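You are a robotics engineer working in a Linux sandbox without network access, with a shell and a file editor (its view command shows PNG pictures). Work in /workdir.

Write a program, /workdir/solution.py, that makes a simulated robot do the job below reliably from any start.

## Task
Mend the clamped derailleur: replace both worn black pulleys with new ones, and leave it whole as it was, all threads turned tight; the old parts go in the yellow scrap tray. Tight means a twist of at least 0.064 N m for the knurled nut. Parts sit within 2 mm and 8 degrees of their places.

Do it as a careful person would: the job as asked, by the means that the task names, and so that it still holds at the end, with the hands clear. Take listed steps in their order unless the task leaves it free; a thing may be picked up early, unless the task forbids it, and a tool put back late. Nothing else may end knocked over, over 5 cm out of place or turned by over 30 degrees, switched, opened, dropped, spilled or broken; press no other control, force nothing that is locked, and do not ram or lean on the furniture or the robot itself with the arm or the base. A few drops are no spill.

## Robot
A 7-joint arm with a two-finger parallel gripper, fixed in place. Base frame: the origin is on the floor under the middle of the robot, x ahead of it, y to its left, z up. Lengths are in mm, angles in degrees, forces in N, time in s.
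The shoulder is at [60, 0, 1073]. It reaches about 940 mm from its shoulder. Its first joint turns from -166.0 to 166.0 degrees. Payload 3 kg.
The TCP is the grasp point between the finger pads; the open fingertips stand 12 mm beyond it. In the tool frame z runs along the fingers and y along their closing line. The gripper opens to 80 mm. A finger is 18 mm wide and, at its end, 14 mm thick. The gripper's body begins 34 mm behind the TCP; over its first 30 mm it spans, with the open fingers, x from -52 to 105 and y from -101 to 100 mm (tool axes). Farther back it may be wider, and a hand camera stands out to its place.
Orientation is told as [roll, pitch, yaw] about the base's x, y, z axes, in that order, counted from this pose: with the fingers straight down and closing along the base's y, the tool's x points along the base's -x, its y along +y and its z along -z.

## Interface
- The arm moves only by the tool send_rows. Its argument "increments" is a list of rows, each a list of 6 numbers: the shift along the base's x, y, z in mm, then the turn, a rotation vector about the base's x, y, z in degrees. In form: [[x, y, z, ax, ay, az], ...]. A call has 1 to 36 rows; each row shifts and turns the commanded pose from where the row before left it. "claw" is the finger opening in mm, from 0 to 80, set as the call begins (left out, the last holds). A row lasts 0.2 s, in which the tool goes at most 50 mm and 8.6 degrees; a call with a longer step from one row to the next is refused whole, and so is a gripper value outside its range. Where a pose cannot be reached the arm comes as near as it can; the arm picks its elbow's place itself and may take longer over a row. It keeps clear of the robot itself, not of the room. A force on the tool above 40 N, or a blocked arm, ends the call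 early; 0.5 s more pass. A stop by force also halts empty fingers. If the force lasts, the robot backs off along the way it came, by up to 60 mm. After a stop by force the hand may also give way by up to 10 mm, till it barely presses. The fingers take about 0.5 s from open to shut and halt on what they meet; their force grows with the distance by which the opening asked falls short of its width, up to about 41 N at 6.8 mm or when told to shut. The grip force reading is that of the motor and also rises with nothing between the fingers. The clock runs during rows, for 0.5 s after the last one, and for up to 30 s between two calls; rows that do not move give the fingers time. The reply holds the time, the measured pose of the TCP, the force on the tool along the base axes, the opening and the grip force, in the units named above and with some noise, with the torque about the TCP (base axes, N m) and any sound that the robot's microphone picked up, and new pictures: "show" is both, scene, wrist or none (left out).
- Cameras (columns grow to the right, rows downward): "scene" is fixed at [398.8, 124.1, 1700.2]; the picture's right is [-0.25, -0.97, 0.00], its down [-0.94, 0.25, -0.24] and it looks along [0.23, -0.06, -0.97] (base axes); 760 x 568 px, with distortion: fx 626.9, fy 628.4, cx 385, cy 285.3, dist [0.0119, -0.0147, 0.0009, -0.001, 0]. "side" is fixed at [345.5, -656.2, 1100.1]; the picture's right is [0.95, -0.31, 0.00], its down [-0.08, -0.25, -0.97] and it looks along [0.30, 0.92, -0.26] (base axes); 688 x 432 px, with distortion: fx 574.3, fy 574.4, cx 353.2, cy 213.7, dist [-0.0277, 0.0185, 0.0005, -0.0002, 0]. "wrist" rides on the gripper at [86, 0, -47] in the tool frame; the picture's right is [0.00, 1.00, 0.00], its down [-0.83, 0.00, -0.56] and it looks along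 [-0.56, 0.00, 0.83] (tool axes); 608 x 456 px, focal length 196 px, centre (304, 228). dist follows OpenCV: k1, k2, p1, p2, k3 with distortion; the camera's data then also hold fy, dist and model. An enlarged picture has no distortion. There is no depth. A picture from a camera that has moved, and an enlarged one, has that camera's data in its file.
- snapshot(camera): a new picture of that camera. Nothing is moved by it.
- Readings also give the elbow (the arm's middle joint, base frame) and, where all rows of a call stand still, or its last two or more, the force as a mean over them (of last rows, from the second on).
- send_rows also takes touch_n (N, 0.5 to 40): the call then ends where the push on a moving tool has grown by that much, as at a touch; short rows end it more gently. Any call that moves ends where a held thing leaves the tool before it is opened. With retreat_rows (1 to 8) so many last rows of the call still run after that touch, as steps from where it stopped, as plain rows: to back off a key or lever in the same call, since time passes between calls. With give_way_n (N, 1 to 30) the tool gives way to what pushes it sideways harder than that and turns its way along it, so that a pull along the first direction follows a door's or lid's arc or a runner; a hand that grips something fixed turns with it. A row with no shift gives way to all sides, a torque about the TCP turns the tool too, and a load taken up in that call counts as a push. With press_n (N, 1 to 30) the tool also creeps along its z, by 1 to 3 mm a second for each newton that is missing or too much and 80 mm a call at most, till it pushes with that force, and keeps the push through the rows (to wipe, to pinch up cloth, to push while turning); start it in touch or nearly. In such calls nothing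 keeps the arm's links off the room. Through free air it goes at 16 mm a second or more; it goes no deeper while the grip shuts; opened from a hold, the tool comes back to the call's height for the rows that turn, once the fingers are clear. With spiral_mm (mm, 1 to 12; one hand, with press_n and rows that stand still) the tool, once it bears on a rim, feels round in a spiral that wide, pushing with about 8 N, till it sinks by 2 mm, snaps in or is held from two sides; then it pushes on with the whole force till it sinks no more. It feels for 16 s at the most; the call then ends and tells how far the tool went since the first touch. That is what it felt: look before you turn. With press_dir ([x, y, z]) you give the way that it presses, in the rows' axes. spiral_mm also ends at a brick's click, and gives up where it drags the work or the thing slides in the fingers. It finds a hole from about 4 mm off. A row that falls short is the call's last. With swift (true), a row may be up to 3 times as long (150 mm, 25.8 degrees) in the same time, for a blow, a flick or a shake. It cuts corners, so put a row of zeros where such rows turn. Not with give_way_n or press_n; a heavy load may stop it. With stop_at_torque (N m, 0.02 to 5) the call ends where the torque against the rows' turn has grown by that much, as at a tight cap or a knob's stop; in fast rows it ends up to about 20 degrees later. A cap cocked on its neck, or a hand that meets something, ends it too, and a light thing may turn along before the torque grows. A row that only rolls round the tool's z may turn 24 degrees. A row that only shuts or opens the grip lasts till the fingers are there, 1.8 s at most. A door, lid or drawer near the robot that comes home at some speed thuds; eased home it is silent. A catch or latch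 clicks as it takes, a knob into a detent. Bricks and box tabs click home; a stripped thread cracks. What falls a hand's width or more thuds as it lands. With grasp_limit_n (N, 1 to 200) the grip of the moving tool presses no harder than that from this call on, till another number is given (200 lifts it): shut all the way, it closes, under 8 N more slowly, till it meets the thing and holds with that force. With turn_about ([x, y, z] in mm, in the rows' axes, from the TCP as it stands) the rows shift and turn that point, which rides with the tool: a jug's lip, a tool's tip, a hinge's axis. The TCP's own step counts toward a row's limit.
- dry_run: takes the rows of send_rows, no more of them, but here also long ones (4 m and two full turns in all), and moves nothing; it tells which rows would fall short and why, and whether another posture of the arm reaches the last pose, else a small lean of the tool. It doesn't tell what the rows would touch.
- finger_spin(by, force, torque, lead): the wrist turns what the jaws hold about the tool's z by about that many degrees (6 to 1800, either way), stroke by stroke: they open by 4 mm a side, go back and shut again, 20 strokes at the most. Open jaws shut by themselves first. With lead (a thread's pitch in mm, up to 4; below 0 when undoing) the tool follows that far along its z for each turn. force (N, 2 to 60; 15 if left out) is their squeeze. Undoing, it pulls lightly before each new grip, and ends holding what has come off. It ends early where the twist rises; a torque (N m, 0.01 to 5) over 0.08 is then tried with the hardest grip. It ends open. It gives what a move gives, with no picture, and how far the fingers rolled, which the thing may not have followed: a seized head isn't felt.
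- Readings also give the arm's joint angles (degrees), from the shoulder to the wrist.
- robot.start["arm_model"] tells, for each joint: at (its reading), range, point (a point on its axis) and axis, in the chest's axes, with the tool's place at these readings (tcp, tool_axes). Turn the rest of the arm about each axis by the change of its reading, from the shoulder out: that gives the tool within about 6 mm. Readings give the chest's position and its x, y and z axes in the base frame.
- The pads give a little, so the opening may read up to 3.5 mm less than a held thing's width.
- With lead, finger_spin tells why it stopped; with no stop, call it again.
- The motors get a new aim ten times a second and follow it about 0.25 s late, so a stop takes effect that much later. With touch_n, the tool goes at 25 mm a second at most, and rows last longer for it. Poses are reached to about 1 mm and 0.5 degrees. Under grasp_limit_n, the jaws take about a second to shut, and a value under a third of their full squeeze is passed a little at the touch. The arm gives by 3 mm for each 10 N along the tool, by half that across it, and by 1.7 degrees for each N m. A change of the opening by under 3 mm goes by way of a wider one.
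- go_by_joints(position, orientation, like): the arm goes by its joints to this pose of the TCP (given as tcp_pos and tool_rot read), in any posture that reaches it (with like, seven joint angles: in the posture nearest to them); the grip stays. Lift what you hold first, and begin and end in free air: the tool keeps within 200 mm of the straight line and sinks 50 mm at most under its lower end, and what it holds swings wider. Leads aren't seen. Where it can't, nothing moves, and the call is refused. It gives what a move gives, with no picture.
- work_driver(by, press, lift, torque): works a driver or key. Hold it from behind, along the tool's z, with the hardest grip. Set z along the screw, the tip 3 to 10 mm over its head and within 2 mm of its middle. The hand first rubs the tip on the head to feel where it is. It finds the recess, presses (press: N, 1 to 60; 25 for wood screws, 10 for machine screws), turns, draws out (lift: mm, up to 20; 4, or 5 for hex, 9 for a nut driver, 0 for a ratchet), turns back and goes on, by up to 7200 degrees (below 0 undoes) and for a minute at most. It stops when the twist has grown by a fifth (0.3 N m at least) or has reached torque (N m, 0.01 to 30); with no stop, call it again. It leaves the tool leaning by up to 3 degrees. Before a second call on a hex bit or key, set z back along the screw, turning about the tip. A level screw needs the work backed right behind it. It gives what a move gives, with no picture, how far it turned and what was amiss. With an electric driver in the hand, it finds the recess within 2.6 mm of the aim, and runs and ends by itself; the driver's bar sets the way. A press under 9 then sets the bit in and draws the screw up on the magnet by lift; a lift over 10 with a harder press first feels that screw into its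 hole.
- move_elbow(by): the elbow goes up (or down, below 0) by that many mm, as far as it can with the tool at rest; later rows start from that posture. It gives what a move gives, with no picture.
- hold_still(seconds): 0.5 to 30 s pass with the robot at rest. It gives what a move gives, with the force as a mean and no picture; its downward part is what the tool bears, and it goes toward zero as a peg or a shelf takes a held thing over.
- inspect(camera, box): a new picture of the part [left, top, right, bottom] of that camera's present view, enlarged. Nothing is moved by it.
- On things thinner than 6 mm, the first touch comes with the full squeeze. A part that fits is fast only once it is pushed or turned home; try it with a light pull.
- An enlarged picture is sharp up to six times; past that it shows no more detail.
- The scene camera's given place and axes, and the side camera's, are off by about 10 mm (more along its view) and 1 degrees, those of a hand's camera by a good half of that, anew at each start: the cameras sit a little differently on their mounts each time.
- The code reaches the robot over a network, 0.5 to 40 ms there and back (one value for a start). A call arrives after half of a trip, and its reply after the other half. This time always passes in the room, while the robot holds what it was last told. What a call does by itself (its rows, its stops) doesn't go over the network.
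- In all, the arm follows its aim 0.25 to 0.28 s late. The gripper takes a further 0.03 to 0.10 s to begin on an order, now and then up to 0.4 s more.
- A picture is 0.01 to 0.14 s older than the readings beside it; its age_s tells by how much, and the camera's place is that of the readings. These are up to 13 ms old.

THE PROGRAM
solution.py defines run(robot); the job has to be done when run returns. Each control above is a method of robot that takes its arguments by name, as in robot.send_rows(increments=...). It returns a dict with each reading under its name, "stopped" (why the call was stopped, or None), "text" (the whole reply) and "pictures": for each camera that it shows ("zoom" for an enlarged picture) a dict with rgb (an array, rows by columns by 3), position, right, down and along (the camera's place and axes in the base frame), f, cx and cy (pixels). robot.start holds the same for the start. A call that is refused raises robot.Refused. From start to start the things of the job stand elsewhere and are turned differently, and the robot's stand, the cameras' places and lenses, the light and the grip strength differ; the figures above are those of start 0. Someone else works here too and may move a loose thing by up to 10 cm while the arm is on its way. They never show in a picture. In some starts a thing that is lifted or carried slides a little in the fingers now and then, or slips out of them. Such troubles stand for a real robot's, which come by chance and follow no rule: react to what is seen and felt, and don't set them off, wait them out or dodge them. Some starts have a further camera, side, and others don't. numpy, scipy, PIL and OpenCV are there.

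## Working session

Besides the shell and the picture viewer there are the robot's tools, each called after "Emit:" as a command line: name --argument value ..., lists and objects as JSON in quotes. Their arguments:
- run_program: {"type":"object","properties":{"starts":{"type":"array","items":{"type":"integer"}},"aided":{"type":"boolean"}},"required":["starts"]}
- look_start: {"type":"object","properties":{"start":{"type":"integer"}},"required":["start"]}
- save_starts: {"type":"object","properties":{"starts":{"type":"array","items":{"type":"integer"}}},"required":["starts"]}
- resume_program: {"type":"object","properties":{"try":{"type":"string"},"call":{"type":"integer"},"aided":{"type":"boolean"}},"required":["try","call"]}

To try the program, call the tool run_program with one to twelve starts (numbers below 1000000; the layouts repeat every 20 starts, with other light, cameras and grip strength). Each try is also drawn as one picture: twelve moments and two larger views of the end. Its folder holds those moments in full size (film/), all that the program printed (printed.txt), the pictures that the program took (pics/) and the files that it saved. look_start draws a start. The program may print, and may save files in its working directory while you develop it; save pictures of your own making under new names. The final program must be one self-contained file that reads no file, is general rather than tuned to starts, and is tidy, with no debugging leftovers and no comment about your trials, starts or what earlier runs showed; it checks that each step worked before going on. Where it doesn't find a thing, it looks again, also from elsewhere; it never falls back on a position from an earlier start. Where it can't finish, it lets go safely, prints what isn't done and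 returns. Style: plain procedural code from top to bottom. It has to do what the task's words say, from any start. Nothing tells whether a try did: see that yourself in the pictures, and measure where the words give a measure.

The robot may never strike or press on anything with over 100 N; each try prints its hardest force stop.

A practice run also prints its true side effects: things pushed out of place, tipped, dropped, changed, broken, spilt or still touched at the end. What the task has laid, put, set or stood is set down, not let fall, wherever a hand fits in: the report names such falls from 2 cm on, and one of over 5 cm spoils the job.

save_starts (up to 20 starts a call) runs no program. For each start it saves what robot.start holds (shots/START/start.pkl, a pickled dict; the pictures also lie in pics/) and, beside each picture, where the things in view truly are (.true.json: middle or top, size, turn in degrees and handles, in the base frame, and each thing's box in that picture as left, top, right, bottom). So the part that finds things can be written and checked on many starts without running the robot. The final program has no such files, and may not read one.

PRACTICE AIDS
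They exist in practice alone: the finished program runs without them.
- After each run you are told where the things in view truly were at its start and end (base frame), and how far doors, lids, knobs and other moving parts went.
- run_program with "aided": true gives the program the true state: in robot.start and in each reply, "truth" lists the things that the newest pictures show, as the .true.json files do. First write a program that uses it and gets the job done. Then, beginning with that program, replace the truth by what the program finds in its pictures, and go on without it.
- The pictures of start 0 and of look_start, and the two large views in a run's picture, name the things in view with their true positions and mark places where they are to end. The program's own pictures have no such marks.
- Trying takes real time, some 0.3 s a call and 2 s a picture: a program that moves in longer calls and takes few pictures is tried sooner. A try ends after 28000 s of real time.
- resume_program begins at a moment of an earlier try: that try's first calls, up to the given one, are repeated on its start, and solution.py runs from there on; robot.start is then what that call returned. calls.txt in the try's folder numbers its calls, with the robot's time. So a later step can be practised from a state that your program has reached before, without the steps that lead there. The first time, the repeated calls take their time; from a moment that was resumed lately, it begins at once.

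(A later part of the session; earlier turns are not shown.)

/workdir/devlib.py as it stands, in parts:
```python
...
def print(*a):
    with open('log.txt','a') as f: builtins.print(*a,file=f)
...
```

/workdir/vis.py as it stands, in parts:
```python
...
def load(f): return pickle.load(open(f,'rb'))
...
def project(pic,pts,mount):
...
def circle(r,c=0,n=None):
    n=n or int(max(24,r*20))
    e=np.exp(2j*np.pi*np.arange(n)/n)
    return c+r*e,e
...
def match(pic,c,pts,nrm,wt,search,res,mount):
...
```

Emit:
run_program --starts '[1,2,4,5,6,7,9,12,13,15,18,19]' --aided true

```text
start 1: the program ran to its end; ended at 68 s after 60 calls; force stops 2, the hardest at 40 N; side effects: pulley new is still touched; picture: runs/007_start1/film.png
truly, at the start (base frame, mm): cage plate middle [618.0, 195.0, 795.0], turned -90.0 degrees; new red pulley middle [544.0, 93.0, 762.0], turned -91.0 degrees; new red pulley middle [543.0, 17.0, 762.0], turned -91.0 degrees; knurled nut middle [618.0, 231.0, 798.0], turned -90.0 degrees; knurled nut middle [618.0, 159.0, 798.0], turned -90.0 degrees; worn black pulley middle [618.0, 231.0, 787.0], turned -90.0 degrees; worn black pulley middle [618.0, 159.0, 787.0], turned -90.0 degrees; yellow scrap tray top [658.0, 350.0, 744.0], turned -90.0 degrees
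truly, at the end (base frame, mm): cage plate middle [618.0, 195.0, 795.0], turned -90.0 degrees; new red pulley middle [398.0, 145.0, 806.0], turned -91.0 degrees; new red pulley middle [543.0, 17.0, 762.0], turned -91.0 degrees; knurled nut middle [618.0, 231.0, 798.0], turned -90.0 degrees; knurled nut middle [618.0, 159.0, 798.0], turned -90.0 degrees; worn black pulley middle [618.0, 231.0, 787.0], turned -90.0 degrees; worn black pulley middle [618.0, 159.0, 787.0], turned -90.0 degrees; yellow scrap tray top [658.0, 350.0, 744.0], turned -90.0 degrees; peg board middle [594.0, 54.0, 751.0], turned -91.0 degrees; shiny fourteen-tooth sprocket middle [558.0, -90.0, 777.0], turned -90.0 degrees; shiny eighteen-tooth sprocket middle [606.0, -90.0, 785.0], turned -90.0 degrees; yellow scrap tray middle [658.0, 350.0, 753.0], turned -90.0 degrees; shiny twenty-five-tooth sprocket middle [655.0, -90.0, 799.0], turned -90.0 degrees; slotted block middle [653.0, -90.0, 751.0], turned -90.0 degrees; shiny twenty-two-tooth sprocket middle [702.0, -90.0, 793.0], turned -90.0 degrees; sprocket spacer middle [557.0, -212.0, 767.0], turned -90.0 degrees

start 2: the program ran to its end; ended at 65 s after 60 calls; force stops 0; side effects: pulley new is still touched; picture: runs/007_start2/film.png
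truly, at the start (base frame, mm): cage plate middle [618.0, 145.0, 795.0], turned -90.0 degrees; new red pulley middle [557.0, 38.0, 762.0], turned -89.0 degrees; new red pulley middle [557.0, -37.0, 762.0], turned -89.0 degrees; knurled nut middle [618.0, 181.0, 798.0], turned -90.0 degrees; knurled nut middle [618.0, 109.0, 798.0], turned -90.0 degrees; worn black pulley middle [618.0, 181.0, 787.0], turned -90.0 degrees; worn black pulley middle [618.0, 109.0, 787.0], turned -90.0 degrees; yellow scrap tray top [523.0, 165.0, 747.0], turned 126.0 degrees; yellow scrap tray middle [522.0, 165.0, 756.0], turned 126.0 degrees; peg board middle [607.0, 1.0, 751.0], turned -89.0 degrees; shiny fourteen-tooth sprocket middle [558.0, -140.0, 777.0], turned -90.0 degrees; shiny eighteen-tooth sprocket middle [606.0, -140.0, 785.0], turned -90.0 degrees; shiny twenty-five-tooth sprocket middle [655.0, -140.0, 799.0], turned -90.0 degrees
truly, at the end (base frame, mm): cage plate middle [618.0, 145.0, 795.0], turned -90.0 degrees; new red pulley middle [398.0, 95.0, 804.0], turned -89.0 degrees; new red pulley middle [557.0, -38.0, 762.0], turned -89.0 degrees; knurled nut middle [618.0, 181.0, 798.0], turned -90.0 degrees; knurled nut middle [618.0, 109.0, 798.0], turned -90.0 degrees; worn black pulley middle [618.0, 181.0, 787.0], turned -90.0 degrees; worn black pulley middle [618.0, 109.0, 787.0], turned -90.0 degrees; yellow scrap tray top [523.0, 165.0, 747.0], turned 126.0 degrees; yellow scrap tray middle [522.0, 165.0, 756.0], turned 126.0 degrees; peg board middle [608.0, 1.0, 751.0], turned -90.0 degrees; shiny fourteen-tooth sprocket middle [558.0, -140.0, 777.0], turned -90.0 degrees; shiny eighteen-tooth sprocket middle [606.0, -140.0, 785.0], turned -90.0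 degrees; shiny twenty-five-tooth sprocket middle [655.0, -140.0, 799.0], turned -90.0 degrees; slotted block middle [653.0, -140.0, 751.0], turned -90.0 degrees; shiny twenty-two-tooth sprocket middle [702.0, -140.0, 793.0], turned -90.0 degrees; sprocket spacer middle [557.0, -262.0, 767.0], turned -90.0 degrees

start 4: the program ran to its end; ended at 67 s after 60 calls; force stops 0; side effects: pulley new is still touched; picture: runs/007_start4/film.png
truly, at the start (base frame, mm): cage plate middle [504.0, -370.0, 795.0], turned -135.0 degrees; new red pulley middle [386.0, -401.0, 762.0], turned -138.0 degrees; new red pulley middle [329.0, -452.0, 762.0], turned -138.0 degrees; knurled nut middle [530.0, -344.0, 798.0], turned -135.0 degrees; knurled nut middle [479.0, -395.0, 798.0], turned -135.0 degrees; worn black pulley middle [530.0, -344.0, 787.0], turned -135.0 degrees; worn black pulley middle [479.0, -395.0, 787.0], turned -135.0 degrees; yellow scrap tray top [642.0, -289.0, 744.0], turned -135.0 degrees
truly, at the end (base frame, mm): cage plate middle [504.0, -370.0, 795.0], turned -135.0 degrees; new red pulley middle [313.0, -249.0, 806.0], turned -138.0 degrees; new red pulley middle [329.0, -452.0, 762.0], turned -138.0 degrees; knurled nut middle [530.0, -344.0, 798.0], turned -135.0 degrees; knurled nut middle [479.0, -395.0, 798.0], turned -135.0 degrees; worn black pulley middle [530.0, -344.0, 787.0], turned -135.0 degrees; worn black pulley middle [479.0, -395.0, 787.0], turned -135.0 degrees; yellow scrap tray top [642.0, -289.0, 744.0], turned -135.0 degrees; peg board middle [391.0, -463.0, 751.0], turned -138.0 degrees; shiny fourteen-tooth sprocket middle [260.0, -529.0, 777.0], turned -135.0 degrees; shiny eighteen-tooth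 sprocket middle [294.0, -563.0, 785.0], turned -135.0 degrees; yellow scrap tray middle [642.0, -289.0, 753.0], turned -135.0 degrees; shiny twenty-five-tooth sprocket middle [328.0, -597.0, 799.0], turned -135.0 degrees; slotted block middle [327.0, -596.0, 751.0], turned -135.0 degrees; shiny twenty-two-tooth sprocket middle [362.0, -631.0, 793.0], turned -135.0 degrees; sprocket spacer middle [173.0, -615.0, 767.0], turned -135.0 degrees

start 5: the program ran to its end; ended at 68 s after 60 calls; force stops 0; side effects: pulley new is still touched; picture: runs/007_start5/film.png
truly, at the start (base frame, mm): cage plate middle [668.0, 195.0, 795.0], turned -90.0 degrees; new red pulley middle [623.0, 83.0, 762.0], turned -92.0 degrees; new red pulley middle [621.0, 7.0, 762.0], turned -92.0 degrees; knurled nut middle [668.0, 231.0, 798.0], turned -90.0 degrees; knurled nut middle [668.0, 159.0, 798.0], turned -90.0 degrees; worn black pulley middle [668.0, 231.0, 787.0], turned -90.0 degrees; worn black pulley middle [668.0, 159.0, 787.0], turned -90.0 degrees; yellow scrap tray top [677.0, 323.0, 747.0], turned 171.0 degrees
truly, at the end (base frame, mm): cage plate middle [668.0, 195.0, 795.0], turned -90.0 degrees; new red pulley middle [448.0, 143.0, 802.0], turned -101.0 degrees; new red pulley middle [621.0, 7.0, 762.0], turned -92.0 degrees; knurled nut middle [668.0, 231.0, 798.0], turned -90.0 degrees; knurled nut middle [668.0, 159.0, 798.0], turned -90.0 degrees; worn black pulley middle [668.0, 231.0, 787.0], turned -90.0 degrees; worn black pulley middle [668.0, 159.0, 787.0], turned -90.0 degrees; yellow scrap tray top [677.0, 323.0, 747.0], turned 171.0 degrees; peg board middle [672.0, 43.0, 751.0], turned -92.0 degrees; shiny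 fourteen-tooth sprocket middle [608.0, -90.0, 777.0], turned -90.0 degrees; yellow scrap tray middle [677.0, 324.0, 756.0], turned 171.0 degrees; shiny eighteen-tooth sprocket middle [656.0, -90.0, 785.0], turned -90.0 degrees; shiny twenty-five-tooth sprocket middle [705.0, -90.0, 799.0], turned -90.0 degrees; slotted block middle [703.0, -90.0, 751.0], turned -90.0 degrees; shiny twenty-two-tooth sprocket middle [752.0, -90.0, 793.0], turned -90.0 degrees; sprocket spacer middle [607.0, -212.0, 767.0], turned -90.0 degrees

start 6: the program ran to its end; ended at 66 s after 60 calls; force stops 1, the hardest at 40 N; side effects: pulley new is still touched; picture: runs/007_start6/film.png
truly, at the start (base frame, mm): cage plate middle [668.0, 195.0, 795.0], turned -90.0 degrees; new red pulley middle [591.0, 103.0, 762.0], turned -100.0 degrees; new red pulley middle [577.0, 28.0, 762.0], turned -100.0 degrees; knurled nut middle [668.0, 231.0, 798.0], turned -90.0 degrees; knurled nut middle [668.0, 159.0, 798.0], turned -90.0 degrees; worn black pulley middle [668.0, 231.0, 787.0], turned -90.0 degrees; worn black pulley middle [668.0, 159.0, 787.0], turned -90.0 degrees; yellow scrap tray top [708.0, 350.0, 744.0], turned -90.0 degrees; peg board middle [634.0, 57.0, 751.0], turned -100.0 degrees; shiny fourteen-tooth sprocket middle [608.0, -90.0, 777.0], turned -90.0 degrees
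truly, at the end (base frame, mm): cage plate middle [668.0, 195.0, 795.0], turned -90.0 degrees; new red pulley middle [448.0, 145.0, 806.0], turned -101.0 degrees; new red pulley middle [577.0, 28.0, 762.0], turned -100.0 degrees; knurled nut middle [668.0, 231.0, 798.0], turned -90.0 degrees; knurled nut middle [668.0, 159.0, 798.0], turned -90.0 degrees; worn black pulley middle [668.0, 231.0, 787.0], turned -90.0 degrees; worn black pulley middle [668.0, 159.0, 787.0], turned -90.0 degrees; yellow scrap tray top [708.0, 350.0, 744.0], turned -90.0 degrees; peg board middle [634.0, 57.0, 751.0], turned -100.0 degrees; shiny fourteen-tooth sprocket middle [608.0, -90.0, 777.0], turned -90.0 degrees; shiny eighteen-tooth sprocket middle [656.0, -90.0, 785.0], turned -90.0 degrees; yellow scrap tray middle [708.0, 350.0, 753.0], turned -90.0 degrees; shiny twenty-five-tooth sprocket middle [705.0, -90.0, 799.0], turned -90.0 degrees; slotted block middle [703.0, -90.0, 751.0], turned -90.0 degrees; shiny twenty-two-tooth sprocket middle [752.0, -90.0, 793.0], turned -90.0 degrees; sprocket spacer middle [671.0, -212.0, 767.0], turned -90.0 degrees

start 7: the program ran to its end; ended at 64 s after 58 calls; force stops 0; side effects: pulley new is still touched; picture: runs/007_start7/film.png
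truly, at the start (base frame, mm): cage plate middle [618.0, 195.0, 795.0], turned -90.0 degrees; new red pulley middle [570.0, 84.0, 762.0], turned -94.0 degrees; new red pulley middle [564.0, 8.0, 762.0], turned -94.0 degrees; knurled nut middle [618.0, 231.0, 798.0], turned -90.0 degrees; knurled nut middle [618.0, 159.0, 798.0], turned -90.0 degrees; worn black pulley middle [618.0, 231.0, 787.0], turned -90.0 degrees; worn black pulley middle [618.0, 159.0, 787.0], turned -90.0 degrees; yellow scrap tray top [530.0, 242.0, 744.0], turned 8.0 degrees; yellow scrap tray middle [530.0, 242.0, 753.0], turned 8.0 degrees; peg board middle [617.0, 42.0, 751.0], turned -94.0 degrees; shiny fourteen-tooth sprocket middle [558.0, -90.0, 777.0], turned -90.0 degrees; shiny eighteen-tooth sprocket middle [606.0, -90.0, 785.0], turned -90.0 degrees
truly, at the end (base frame, mm): cage plate middle [618.0, 195.0, 795.0], turned -90.0 degrees; new red pulley middle [399.0, 145.0, 806.0], turned -95.0 degrees; new red pulley middle [564.0, 8.0, 762.0], turned -94.0 degrees; knurled nut middle [618.0, 231.0, 798.0], turned -90.0 degrees; knurled nut middle [618.0, 159.0, 798.0], turned -90.0 degrees; worn black pulley middle [618.0, 231.0, 787.0], turned -90.0 degrees; worn black pulley middle [618.0, 159.0, 787.0], turned -90.0 degrees; yellow scrap tray top [530.0, 242.0, 744.0], turned 8.0 degrees; yellow scrap tray middle [530.0, 242.0, 753.0], turned 8.0 degrees; peg board middle [617.0, 42.0, 751.0], turned -94.0 degrees; shiny fourteen-tooth sprocket middle [558.0, -90.0, 777.0], turned -90.0 degrees; shiny eighteen-tooth sprocket middle [606.0, -90.0, 785.0], turned -90.0 degrees; shiny twenty-five-tooth sprocket middle [655.0, -90.0, 799.0], turned -90.0 degrees; slotted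 block middle [653.0, -90.0, 751.0], turned -90.0 degrees; shiny twenty-two-tooth sprocket middle [702.0, -90.0, 793.0], turned -90.0 degrees; sprocket spacer middle [557.0, -212.0, 767.0], turned -90.0 degrees

start 9: the program ran to its end; ended at 68 s after 60 calls; force stops 0; side effects: pulley new is still touched; picture: runs/007_start9/film.png
truly, at the start (base frame, mm): cage plate middle [370.0, 646.0, 795.0], turned -45.0 degrees; new red pulley middle [345.0, 467.0, 762.0], turned -48.0 degrees; new red pulley middle [395.0, 410.0, 762.0], turned -48.0 degrees; knurled nut middle [344.0, 671.0, 798.0], turned -45.0 degrees; knurled nut middle [395.0, 620.0, 798.0], turned -45.0 degrees; worn black pulley middle [344.0, 671.0, 787.0], turned -45.0 degrees; worn black pulley middle [395.0, 620.0, 787.0], turned -45.0 degrees; yellow scrap tray top [272.0, 699.0, 747.0], turned 152.0 degrees; shiny fourteen-tooth sprocket middle [529.0, 402.0, 777.0], turned -45.0 degrees; shiny eighteen-tooth sprocket middle [563.0, 436.0, 785.0], turned -45.0 degrees; peg board middle [407.0, 472.0, 751.0], turned -48.0 degrees; sprocket spacer middle [614.0, 315.0, 767.0], turned -45.0 degrees; shiny twenty-five-tooth sprocket middle [597.0, 470.0, 799.0], turned -45.0 degrees; sprocket spacer middle [660.0, 360.0, 767.0], turned -45.0 degrees; slotted block middle [596.0, 469.0, 751.0], turned -45.0 degrees; shiny twenty-two-tooth sprocket middle [631.0, 504.0, 793.0], turned -45.0 degrees
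truly, at the end (base frame, mm): cage plate middle [370.0, 646.0, 795.0], turned -45.0 degrees; new red pulley middle [248.0, 455.0, 809.0], turned -48.0 degrees; new red pulley middle [395.0, 410.0, 762.0], turned -48.0 degrees; knurled nut middle [344.0, 671.0, 798.0], turned -45.0 degrees; knurled nut middle [395.0, 620.0, 798.0], turned -45.0 degrees; worn black pulley middle [344.0, 671.0, 787.0], turned -45.0 degrees; worn black pulley middle [395.0, 620.0, 787.0], turned -45.0 degrees; yellow scrap tray top [272.0, 699.0, 747.0], turned 152.0 degrees; peg board middle [407.0, 472.0, 751.0], turned -48.0 degrees; yellow scrap tray middle [272.0, 700.0, 756.0], turned 152.0 degrees; shiny fourteen-tooth sprocket middle [529.0, 402.0, 777.0], turned -45.0 degrees; shiny eighteen-tooth sprocket middle [563.0, 436.0, 785.0], turned -45.0 degrees; shiny twenty-five-tooth sprocket middle [597.0, 470.0, 799.0], turned -45.0 degrees; slotted block middle [596.0, 469.0, 751.0], turned -45.0 degrees; shiny twenty-two-tooth sprocket middle [631.0, 504.0, 793.0], turned -45.0 degrees; sprocket spacer middle [614.0, 315.0, 767.0], turned -45.0 degrees

start 12: the program ran to its end; ended at 69 s after 60 calls; force stops 0; side effects: pulley new is still touched; picture: runs/007_start12/film.png
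truly, at the start (base frame, mm): cage plate middle [618.0, 395.0, 795.0], turned -90.0 degrees; new red pulley middle [579.0, 283.0, 762.0], turned -84.0 degrees; new red pulley middle [588.0, 208.0, 762.0], turned -84.0 degrees; knurled nut middle [618.0, 431.0, 798.0], turned -90.0 degrees; knurled nut middle [618.0, 359.0, 798.0], turned -90.0 degrees; worn black pulley middle [618.0, 431.0, 787.0], turned -90.0 degrees; worn black pulley middle [618.0, 359.0, 787.0], turned -90.0 degrees; yellow scrap tray top [571.0, 498.0, 747.0], turned 98.0 degrees; sprocket spacer middle [557.0, -12.0, 767.0], turned -90.0 degrees; shiny fourteen-tooth sprocket middle [558.0, 110.0, 777.0], turned -90.0 degrees; lockring middle [553.0, -100.0, 747.0], turned -90.0 degrees; sprocket spacer middle [621.0, -12.0, 767.0], turned -90.0 degrees; shiny eighteen-tooth sprocket middle [606.0, 110.0, 785.0], turned -90.0 degrees; axle end cap middle [553.0, -180.0, 750.0], turned -90.0 degrees; shiny twenty-five-tooth sprocket middle [655.0, 110.0, 799.0], turned -90.0 degrees; peg board middle [653.0, -12.0, 754.0], turned -90.0 degrees
truly, at the end (base frame, mm): cage plate middle [618.0, 395.0, 795.0], turned -90.0 degrees; new red pulley middle [398.0, 344.0, 807.0], turned -83.0 degrees; new red pulley middle [588.0, 208.0, 762.0], turned -84.0 degrees; knurled nut middle [618.0, 431.0, 798.0], turned -90.0 degrees; knurled nut middle [618.0, 359.0, 798.0], turned -90.0 degrees; worn black pulley middle [618.0, 431.0, 787.0], turned -90.0 degrees; worn black pulley middle [618.0, 359.0, 787.0], turned -90.0 degrees; yellow scrap tray top [571.0, 498.0, 747.0], turned 98.0 degrees; yellow scrap tray middle [571.0, 499.0, 756.0], turned 98.0 degrees; peg board middle [633.0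, 251.0, 751.0], turned -84.0 degrees; shiny fourteen-tooth sprocket middle [558.0, 110.0, 777.0], turned -90.0 degrees; shiny eighteen-tooth sprocket middle [606.0, 110.0, 785.0], turned -90.0 degrees; shiny twenty-five-tooth sprocket middle [655.0, 110.0, 799.0], turned -90.0 degrees; slotted block middle [653.0, 110.0, 751.0], turned -90.0 degrees; shiny twenty-two-tooth sprocket middle [702.0, 110.0, 793.0], turned -90.0 degrees; sprocket spacer middle [557.0, -12.0, 767.0], turned -90.0 degrees

start 13: the program ran to its end; ended at 54 s after 48 calls; force stops 1, the hardest at 40 N; side effects: none; picture: runs/007_start13/film.png
truly, at the start (base frame, mm): cage plate middle [618.0, 295.0, 795.0], turned -90.0 degrees; new red pulley middle [620.0, 190.0, 762.0], turned -89.0 degrees; new red pulley middle [621.0, 114.0, 762.0], turned -89.0 degrees; knurled nut middle [618.0, 331.0, 798.0], turned -90.0 degrees; knurled nut middle [618.0, 259.0, 798.0], turned -90.0 degrees; worn black pulley middle [618.0, 331.0, 787.0], turned -90.0 degrees; worn black pulley middle [618.0, 259.0, 787.0], turned -90.0 degrees; yellow scrap tray top [658.0, 450.0, 744.0], turned -90.0 degrees
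truly, at the end (base frame, mm): cage plate middle [618.0, 295.0, 795.0], turned -90.0 degrees; new red pulley middle [424.0, 262.0, 744.0], turned -84.0 degrees; new red pulley middle [621.0, 114.0, 762.0], turned -89.0 degrees; knurled nut middle [618.0, 331.0, 798.0], turned -90.0 degrees; knurled nut middle [618.0, 259.0, 798.0], turned -90.0 degrees; worn black pulley middle [618.0, 331.0, 787.0], turned -90.0 degrees; worn black pulley middle [618.0, 259.0, 787.0], turned -90.0 degrees; yellow scrap tray top [658.0, 450.0, 744.0], turned -90.0 degrees; shiny fourteen-tooth sprocket middle [558.0, 10.0, 777.0], turned -90.0 degrees; peg board middle [670.0, 153.0, 751.0], turned -89.0 degrees; shiny eighteen-tooth sprocket middle [606.0, 10.0, 785.0], turned -90.0 degrees; yellow scrap tray middle [658.0, 450.0, 753.0], turned -90.0 degrees; shiny twenty-five-tooth sprocket middle [655.0, 10.0, 799.0], turned -90.0 degrees; slotted block middle [653.0, 10.0, 751.0], turned -90.0 degrees; shiny twenty-two-tooth sprocket middle [702.0, 10.0, 793.0], turned -90.0 degrees; sprocket spacer middle [557.0, -112.0, 767.0], turned -90.0 degrees

start 15: the program ran to its end; ended at 67 s after 60 calls; force stops 2, the hardest at 40 N; side effects: pulley new is still touched; picture: runs/007_start15/film.png
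truly, at the start (base frame, mm): cage plate middle [540.0, -334.0, 795.0], turned -135.0 degrees; new red pulley middle [349.0, -290.0, 762.0], turned -100.0 degrees; new red pulley middle [336.0, -365.0, 762.0], turned -100.0 degrees; knurled nut middle [565.0, -309.0, 798.0], turned -135.0 degrees; knurled nut middle [514.0, -360.0, 798.0], turned -135.0 degrees; worn black pulley middle [565.0, -309.0, 787.0], turned -135.0 degrees; worn black pulley middle [514.0, -360.0, 787.0], turned -135.0 degrees; yellow scrap tray top [677.0, -253.0, 744.0], turned -135.0 degrees; shiny fourteen-tooth sprocket middle [295.0, -493.0, 777.0], turned -135.0 degrees; sprocket spacer middle [209.0, -579.0, 767.0], turned -135.0 degrees; shiny eighteen-tooth sprocket middle [330.0, -528.0, 785.0], turned -135.0 degrees; sprocket spacer middle [254.0, -624.0, 767.0], turned -135.0 degrees; lockring middle [144.0, -639.0, 747.0], turned -135.0 degrees; shiny twenty-five-tooth sprocket middle [364.0, -562.0, 799.0], turned -135.0 degrees; peg board middle [276.0, -647.0, 754.0], turned -135.0 degrees; slotted block middle [363.0, -561.0, 751.0], turned -135.0 degrees
truly, at the end (base frame, mm): cage plate middle [540.0, -334.0, 795.0], turned -135.0 degrees; new red pulley middle [351.0, -215.0, 805.0], turned -100.0 degrees; new red pulley middle [336.0, -365.0, 762.0], turned -100.0 degrees; knurled nut middle [565.0, -309.0, 798.0], turned -135.0 degrees; knurled nut middle [514.0, -360.0, 798.0], turned -135.0 degrees; worn black pulley middle [565.0, -309.0, 787.0], turned -135.0 degrees; worn black pulley middle [514.0, -360.0, 787.0], turned -135.0 degrees; yellow scrap tray top [677.0, -253.0, 744.0], turned -135.0 degrees; peg board middle [391.0, -336.0, 751.0], turned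 -100.0 degrees; shiny fourteen-tooth sprocket middle [295.0, -493.0, 777.0], turned -135.0 degrees; shiny eighteen-tooth sprocket middle [330.0, -528.0, 785.0], turned -135.0 degrees; yellow scrap tray middle [677.0, -253.0, 753.0], turned -135.0 degrees; shiny twenty-five-tooth sprocket middle [364.0, -562.0, 799.0], turned -135.0 degrees; slotted block middle [363.0, -561.0, 751.0], turned -135.0 degrees; shiny twenty-two-tooth sprocket middle [398.0, -596.0, 793.0], turned -135.0 degrees; sprocket spacer middle [209.0, -579.0, 767.0], turned -135.0 degrees

start 18: the program ran to its end; ended at 69 s after 60 calls; force stops 0; side effects: pulley new is still touched; picture: runs/007_start18/film.png
truly, at the start (base frame, mm): cage plate middle [718.0, 295.0, 795.0], turned -90.0 degrees; new red pulley middle [679.0, 192.0, 762.0], turned -90.0 degrees; new red pulley middle [680.0, 116.0, 762.0], turned -90.0 degrees; knurled nut middle [718.0, 331.0, 798.0], turned -90.0 degrees; knurled nut middle [718.0, 259.0, 798.0], turned -90.0 degrees; worn black pulley middle [718.0, 331.0, 787.0], turned -90.0 degrees; worn black pulley middle [718.0, 259.0, 787.0], turned -90.0 degrees; yellow scrap tray top [610.0, 310.0, 747.0], turned 54.0 degrees; sprocket spacer middle [657.0, -112.0, 767.0], turned -90.0 degrees; lockring middle [653.0, -200.0, 747.0], turned -90.0 degrees; axle end cap middle [653.0, -280.0, 750.0], turned -90.0 degrees; shiny fourteen-tooth sprocket middle [658.0, 10.0, 777.0], turned -90.0 degrees
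truly, at the end (base frame, mm): cage plate middle [718.0, 295.0, 795.0], turned -90.0 degrees; new red pulley middle [498.0, 246.0, 806.0], turned -78.0 degrees; new red pulley middle [680.0, 116.0, 762.0], turned -90.0 degrees; knurled nut middle [718.0, 331.0, 798.0], turned -90.0 degrees; knurled nut middle [718.0, 259.0, 798.0], turned -90.0 degrees; worn black pulley middle [718.0, 331.0, 787.0], turned -90.0 degrees; worn black pulley middle [718.0, 259.0, 787.0], turned -90.0 degrees; yellow scrap tray top [610.0, 310.0, 747.0], turned 54.0 degrees; yellow scrap tray middle [609.0, 310.0, 756.0], turned 54.0 degrees; peg board middle [729.0, 154.0, 751.0], turned -90.0 degrees; shiny fourteen-tooth sprocket middle [658.0, 10.0, 777.0], turned -90.0 degrees; shiny eighteen-tooth sprocket middle [706.0, 10.0, 785.0], turned -90.0 degrees; shiny twenty-five-tooth sprocket middle [755.0, 10.0, 799.0], turned -90.0 degrees; slotted block middle [753.0, 10.0, 751.0], turned -90.0 degrees; shiny twenty-two-tooth sprocket middle [802.0, 10.0, 793.0], turned -90.0 degrees; sprocket spacer middle [657.0, -112.0, 767.0], turned -90.0 degrees

start 19: the program ran to its end; ended at 69 s after 60 calls; force stops 0; side effects: pulley new is still touched; picture: runs/007_start19/film.png
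truly, at the start (base frame, mm): cage plate middle [299.0, 646.0, 795.0], turned -45.0 degrees; new red pulley middle [334.0, 528.0, 762.0], turned -45.0 degrees; new red pulley middle [388.0, 474.0, 762.0], turned -45.0 degrees; knurled nut middle [274.0, 671.0, 798.0], turned -45.0 degrees; knurled nut middle [325.0, 620.0, 798.0], turned -45.0 degrees; worn black pulley middle [274.0, 671.0, 787.0], turned -45.0 degrees; worn black pulley middle [325.0, 620.0, 787.0], turned -45.0 degrees; yellow scrap tray top [223.0, 755.0, 747.0], turned -91.0 degrees; sprocket spacer middle [544.0, 315.0, 767.0], turned -45.0 degrees; shiny fourteen-tooth sprocket middle [458.0, 402.0, 777.0], turned -45.0 degrees; lockring middle [603.0, 250.0, 747.0], turned -45.0 degrees; shiny eighteen-tooth sprocket middle [492.0, 436.0, 785.0], turned -45.0 degrees; sprocket spacer middle [589.0, 360.0, 767.0], turned -45.0 degrees; shiny twenty-five-tooth sprocket middle [527.0, 470.0, 799.0], turned -45.0 degrees; axle end cap middle [660.0, 193.0, 750.0], turned -45.0 degrees; peg board middle [612.0, 383.0, 754.0], turned -45.0 degrees
truly, at the end (base frame, mm): cage plate middle [299.0, 646.0, 795.0], turned -45.0 degrees; new red pulley middle [179.0, 455.0, 806.0], turned -45.0 degrees; new red pulley middle [388.0, 474.0, 762.0], turned -45.0 degrees; knurled nut middle [274.0, 671.0, 798.0], turned -45.0 degrees; knurled nut middle [325.0, 620.0, 798.0], turned -45.0 degrees; worn black pulley middle [274.0, 671.0, 787.0], turned -45.0 degrees; worn black pulley middle [325.0, 620.0, 787.0], turned -45.0 degrees; yellow scrap tray top [223.0, 755.0, 747.0], turned -91.0 degrees; peg board middle [396.0, 537.0, 751.0], turned -45.0 degrees; shiny fourteen-tooth sprocket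 middle [458.0, 402.0, 777.0], turned -45.0 degrees; yellow scrap tray middle [222.0, 755.0, 756.0], turned -91.0 degrees; shiny eighteen-tooth sprocket middle [492.0, 436.0, 785.0], turned -45.0 degrees; shiny twenty-five-tooth sprocket middle [527.0, 470.0, 799.0], turned -45.0 degrees; slotted block middle [525.0, 469.0, 751.0], turned -45.0 degrees; shiny twenty-two-tooth sprocket middle [560.0, 504.0, 793.0], turned -45.0 degrees; sprocket spacer middle [544.0, 315.0, 767.0], turned -45.0 degrees
```

```bash
cd /workdir/runs; for s in 1 6 13 15; do grep -B1 -A1 'passed its limit' 007_start$s/log.txt | cut -c1-110 | sed "s/^/$s: /"; done; cat > ../t3.py <<'E'
from vis import *
import glob,os
for s in [5,9,12,13,18,7]:
    o=[]
    for n in ['grip']+[f'carry{i}' for i in range(10)]:
        f=f'runs/007_start{s}/{n}.pkl'
        if not os.path.exists(f): break
        d=load(f); p=np.array(d['r']['tcp_pos'])
        t=min([t for t in d['truth'] if t['name']=='new red pulley'],key=lambda t:np.linalg.norm(t['centre']-p))
        o.append('%s y%d t%d w%.1f'%(np.round(t['centre']-p).astype(int).tolist(),t['yaw'],t['tilt'],d['r']['grip_width']))
    o=[x for i,x in enumerate(o)]
    print(s,' | '.join(o))
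E
cd ..; python3 t3.py; grep stopped runs/007_start13/log.txt | tail -1 | cut -c1-250
```

```text
1:   pic cal6 ('new', 544, 93, 762, -91, 0) ('new', 543, 17, 762, -91, 0)
1: go 26.8 698.3 346.0 888.8 r -0.2 0.1 2.8 F 0.9 -0.5 -0.2 M -0.02 -0.05 0.0 w 80.0 g 0.0 j7 20.7 stopped in row
1:   pic tray0 ('new', 544, 93, 762, -91, 0) ('new', 543, 17, 762, -91, 0)
1: go 28.0 680.3 346.3 881.7 r 0.2 0.1 1.9 F 0.0 0.4 0.7 M -0.04 0.0 0.02 w 80.0 g 0.1 j7 21.8 stopped in row 3: 
1:   pic tray1 ('new', 544, 93, 762, -91, 0) ('new', 543, 17, 762, -91, 0)
6:   pic tray0 ('new', 591, 103, 762, -100, 0) ('new', 577, 28, 762, -100, 0)
6: go 27.0 736.0 347.6 885.9 r 1.2 -0.5 -0.8 F -0.7 -0.2 0.9 M 0.01 -0.03 0.01 w 80.1 g 0.1 j7 28.2 stopped in ro
6:   pic tray1 ('new', 591, 103, 762, -100, 0) ('new', 577, 28, 762, -100, 0)
13:   pic cal6 ('new', 620, 190, 762, -89, 0) ('new', 621, 114, 762, -89, 0)
13: go 26.1 695.1 446.6 888.7 r 0.2 0.0 3.1 F 0.9 -0.7 1.4 M 0.0 0.01 0.0 w 80.0 g 0.0 j7 29.8 stopped in row 21: 
13:   pic tray0 ('new', 620, 190, 762, -89, 0) ('new', 621, 114, 762, -89, 0)
15:   pic cal6 ('new', 349, -290, 762, -100, 0) ('new', 336, -365, 762, -100, 0)
15: go 27.1 701.9 -283.6 888.3 r 0.0 0.3 -42.4 F -1.1 0.3 0.3 M 0.0 -0.02 0.02 w 79.9 g 0.0 j7 30.0 stopped in row
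15:   pic tray0 ('new', 349, -290, 762, -100, 0) ('new', 336, -365, 762, -100, 0)
15: go 28.4 678.6 -260.1 874.8 r 0.2 0.5 -43.5 F 0.5 0.4 0.0 M 0.0 -0.01 -0.01 w 79.9 g 0.1 j7 32.7 stopped in row
15:   pic tray1 ('new', 349, -290, 762, -100, 0) ('new', 336, -365, 762, -100, 0)
5 [0, 0, -4] y-92 t1 w47.9 | [0, 0, -4] y-92 t0 w47.9 | [0, 0, -5] y-92 t1 w47.9 | [0, 0, -4] y-92 t1 w47.9 | [0, -1, -4] y-92 t0 w47.9 | [0, 0, -7] y-101 t5 w46.9 | [0, -1, -8] y-101 t5 w46.9 | [0, -1, -7] y-101 t6 w46.9 | [-1, -1, -8] y-101 t6 w46.9 | [0, -1, -8] y-101 t5 w46.9 | [0, -1, -8] y-101 t5 w46.9
9 [0, 0, -4] y-48 t1 w47.8 | [0, -1, -4] y-48 t1 w47.8 | [0, 0, -4] y-48 t1 w47.8 | [0, -1, -4] y-48 t1 w47.8 | [0, 0, -3] y-48 t1 w47.8 | [1, 0, -4] y-48 t1 w47.8 | [0, -1, -4] y-48 t1 w47.8 | [0, 0, -4] y-48 t1 w47.8 | [0, 0, -4] y-48 t0 w47.8 | [0, 0, -3] y-48 t0 w47.8 | [0, 0, -3] y-48 t1 w47.8
12 [1, 0, -4] y-84 t1 w47.4 | [0, 1, -3] y-83 t1 w47.4 | [0, 1, -3] y-83 t1 w47.4 | [0, 1, -3] y-83 t1 w47.4 | [0, 1, -4] y-83 t1 w47.4 | [0, 1, -3] y-83 t1 w47.4 | [0, 1, -4] y-83 t1 w47.4 | [0, 0, -3] y-83 t1 w47.4 | [0, 1, -4] y-83 t1 w47.4 | [0, 1, -4] y-83 t1 w47.4 | [0, 0, -4] y-83 t1 w47.4
13 [0, 0, -3] y-89 t0 w48.0 | [-1, 0, -4] y-89 t1 w48.0 | [1, -1, -3] y-89 t1 w48.0 | [0, 0, -4] y-89 t0 w48.0 | [27, 17, -67] y-84 t0 w0.0
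18 [0, 0, -4] y-90 t1 w47.7 | [0, 0, -4] y-90 t1 w47.7 | [0, 0, -4] y-74 t1 w47.4 | [0, 0, -4] y-76 t3 w47.6 | [0, 0, -4] y-76 t3 w47.6 | [1, 0, -5] y-76 t3 w47.6 | [-1, 0, -4] y-77 t6 w47.6 | [-1, 0, -5] y-78 t0 w47.6 | [0, 0, -5] y-78 t0 w47.6 | [0, 0, -4] y-78 t0 w47.6 | [1, 0, -5] y-78 t0 w47.6
7 [0, 0, -4] y-94 t0 w47.6 | [0, 1, -4] y-95 t0 w47.6 | [0, 0, -4] y-95 t0 w47.6 | [0, 0, -4] y-95 t0 w47.6 | [0, 1, -4] y-95 t0 w47.6 | [0, 0, -4] y-95 t0 w47.6 | [-1, 0, -4] y-95 t1 w47.6 | [0, 1, -4] y-94 t0 w47.6 | [0, 0, -3] y-95 t0 w47.6 | [0, 0, -4] y-95 t0 w47.6 | [0, 1, -4] y-95 t0 w47.6
go 54.4 397.3 244.7 811.1 r 0.0 0.1 90.1 F 0.2 0.1 -1.1 M 0.0 0.0 0.02 w 0.0 g 33.4 j7 -50.4 stopped in row 7: the held thing left the tool; the commanded pose is now the measured one
```

```bash
cd /workdir; cat > t4.py <<'E'
from vis import *
import glob
def nutmodel(r1,r2):
    p1,n1=circle(r1,n=100);p2,n2=circle(r2,n=100)
    return np.r_[p1,p2],np.r_[n1,n2],np.ones(200)
for d in sorted(glob.glob('runs/007_*')):
  pics=[load(f'{d}/cal{k}.pkl')['pic'] for k in range(7)]
  tr=load(f'{d}/cal0.pkl')['truth']
  X=np.array([t['centre'] for t in tr if t['name']=='knurled nut'])+[0,0,5]; X0=X.copy()
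  mount=np.zeros(6)
  for it in range(2):
    obs=[]
    for k,p in enumerate(pics):
        for j in range(2):
            q,v=match(p,X[j],*nutmodel(2.87,7.5),16 if it==0 else 2,.2,mount)
            obs.append((k,j,project(p,q,mount),v))
    def res(x):
        o=[]
        for k,j,uv,v in obs:
            Q=x[6+3*j:9+3*j]; p=pics[k]
            o+=list((project(p,Q,x[:6])-uv)*np.linalg.norm(Q-p['position'])/p['f'])
        return np.r_[o,x[:3]/5*.1,x[3:6]/.6*.1]
    r=least_squares(res,np.r_[mount,X.ravel()],loss='soft_l1',f_scale=.15)
    mount=r.x[:6];X=r.x[6:].reshape(2,3)
  print(d[-7:],mount.round(2),(X-X0).round(2).tolist(),np.linalg.norm(X[0]-X[1]).round(2),'rms',r.fun[:-6].std().round(3),np.abs(r.fun[:-6]).max().round(2),'min score',round(float(min(o[3] for o in obs)),2))
  pickle.dump(mount,open(f'{d}/mount.pkl','wb')); pickle.dump(X,open(f'{d}/nuts.pkl','wb'))
E
python3 t4.py; cat > t5.py <<'E'
from vis import *
import glob
from PIL import Image
rows=[]
for d in sorted(glob.glob('runs/007_*')):
    m=load(f'{d}/mount.pkl'); X=load(f'{d}/nuts.pkl'); C=X.mean(0); ey=X[0]-X[1]; ey[2]=0; ey/=np.linalg.norm(ey)
    ex=np.array([ey[1],-ey[0],0])
    if ex@C<0: ex,ey=-ex,-ey
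    gx=np.arange(260,-330,-2.5);gy=np.arange(340,-340,-2.5)
    Y,Xx=np.meshgrid(gy,gx)
    P=C+Xx[...,None]*ex+Y[...,None]*ey; P[...,2]=740
    p=load(f'{d}/high0.pkl')['pic']
    uv=project(p,P,m).astype(np.float32); img=cv2.remap(p['rgb'],uv[...,0],uv[...,1],cv2.INTER_LINEAR)
    L=np.log(cv2.GaussianBlur(img,(0,0),1.2).astype(np.float32)+2)
    c=L[...,0]-L[...,2]
    near=(np.abs(Y)<150)&(Xx<-60)&(Xx>-250)
    ref=np.median(c[near]); wall=np.median(c[(Y>265)&(np.abs(Xx)<150)]); edge=np.median(c[(Y>200)&(Y<225)&(Xx<-80)&(Xx>-200)])
    print(d[-7:],'bench',round(ref,3),'edge',round(edge-ref,3),'wall',round(wall-ref,3),np.percentile(c[(Y>260)&(np.abs(Xx)<150)]-ref,[5,95]).round(3))
    v=np.clip(128+(c-ref)*600,0,255).astype(np.uint8)
    rows.append(np.hstack([img,np.dstack([v]*3)]))
Image.fromarray(np.vstack([np.hstack(rows[i:i+3]) for i in range(0,12,3)])).save('/tmp/m.png')
E
python3 t5.py
```

```text
_start1 [ 0.59 -3.68 -0.15 -0.5  -0.06  0.9 ] [[-0.07, 0.1, -1.14], [-0.64, -0.37, -1.21]] 72.47 rms 0.285 0.7 min score 0.59
start12 [ 0.96  7.27 -9.26 -0.32  0.6  -0.19] [[-0.57, -0.72, 0.78], [0.13, -0.37, 0.96]] 71.66 rms 0.344 0.76 min score 0.62
start13 [-3.43  2.42  8.14  0.15 -0.19 -0.17] [[-0.25, 0.57, -0.23], [-0.59, 0.43, -0.13]] 72.14 rms 0.227 0.67 min score 0.55
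start15 [ 1.86 -0.22  0.82  0.52 -0.28  0.69] [[-0.21, -0.6, -0.46], [-0.1, -0.65, -0.4]] 72.09 rms 0.256 0.73 min score 0.57
start18 [ -0.52  -1.01 -10.77  -0.08   0.97  -1.21] [[-1.04, 0.24, 0.56], [0.75, -0.79, 0.46]] 73.05 rms 0.317 0.9 min score 0.64
start19 [-3.09 -0.97  2.77 -0.19 -0.17 -0.26] [[-1.04, 1.1, -0.45], [0.03, 0.29, -0.54]] 73.46 rms 0.218 0.57 min score 0.61
_start2 [-1.86  2.15  4.91 -0.36  0.29 -0.43] [[0.22, -0.41, -2.12], [0.4, -1.09, -1.89]] 72.68 rms 0.291 0.92 min score 0.66
_start4 [-4.59  1.85  4.68 -0.31 -0.07  0.81] [[-0.44, -1.11, 0.35], [-0.18, -0.4, 0.29]] 71.44 rms 0.162 0.33 min score 0.57
_start5 [-1.25 -1.04 -6.47 -0.17  0.   -0.64] [[-0.1, -0.61, 0.29], [0.32, -0.18, 0.22]] 71.57 rms 0.159 0.42 min score 0.57
_start6 [ 0.12 -3.07  4.94  0.25  0.21  0.28] [[0.13, 0.21, 0.48], [-0.05, 0.56, 0.52]] 71.65 rms 0.084 0.23 min score 0.58
_start7 [ 0.31 -1.47 -0.64  0.13  0.32 -0.18] [[-0.52, -0.05, -1.24], [-0.66, -0.17, -1.42]] 72.12 rms 0.113 0.31 min score 0.67
_start9 [-4.13  7.01  5.29 -0.26 -0.4   0.52] [[0.67, 0.29, 0.51], [0.35, 0.6, 0.45]] 71.69 rms 0.12 0.31 min score 0.52
_start1 bench 0.26 edge -0.011 wall -0.102 [-0.13  -0.079]
start12 bench 0.222 edge -0.006 wall -0.108 [-0.118 -0.096]
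start13 bench 0.282 edge -0.002 wall -0.063 [-0.095 -0.035]
start15 bench 0.293 edge -0.014 wall -0.123 [-0.141 -0.104]
start18 bench 0.239 edge -0.014 wall -0.103 [-0.113 -0.096]
start19 bench 0.215 edge -0.006 wall -0.088 [-0.111 -0.074]
_start2 bench 0.33 edge -0.017 wall -0.122 [-0.131 -0.114]
_start4 bench 0.19 edge -0.008 wall -0.083 [-0.114 -0.054]
_start5 bench 0.451 edge -0.004 wall -0.105 [-0.123 -0.083]
_start6 bench 0.401 edge -0.007 wall -0.092 [-0.126 -0.068]
_start7 bench 0.237 edge -0.012 wall -0.115 [-0.123 -0.108]
_start9 bench 0.266 edge -0.009 wall -0.099 [-0.112 -0.089]
```

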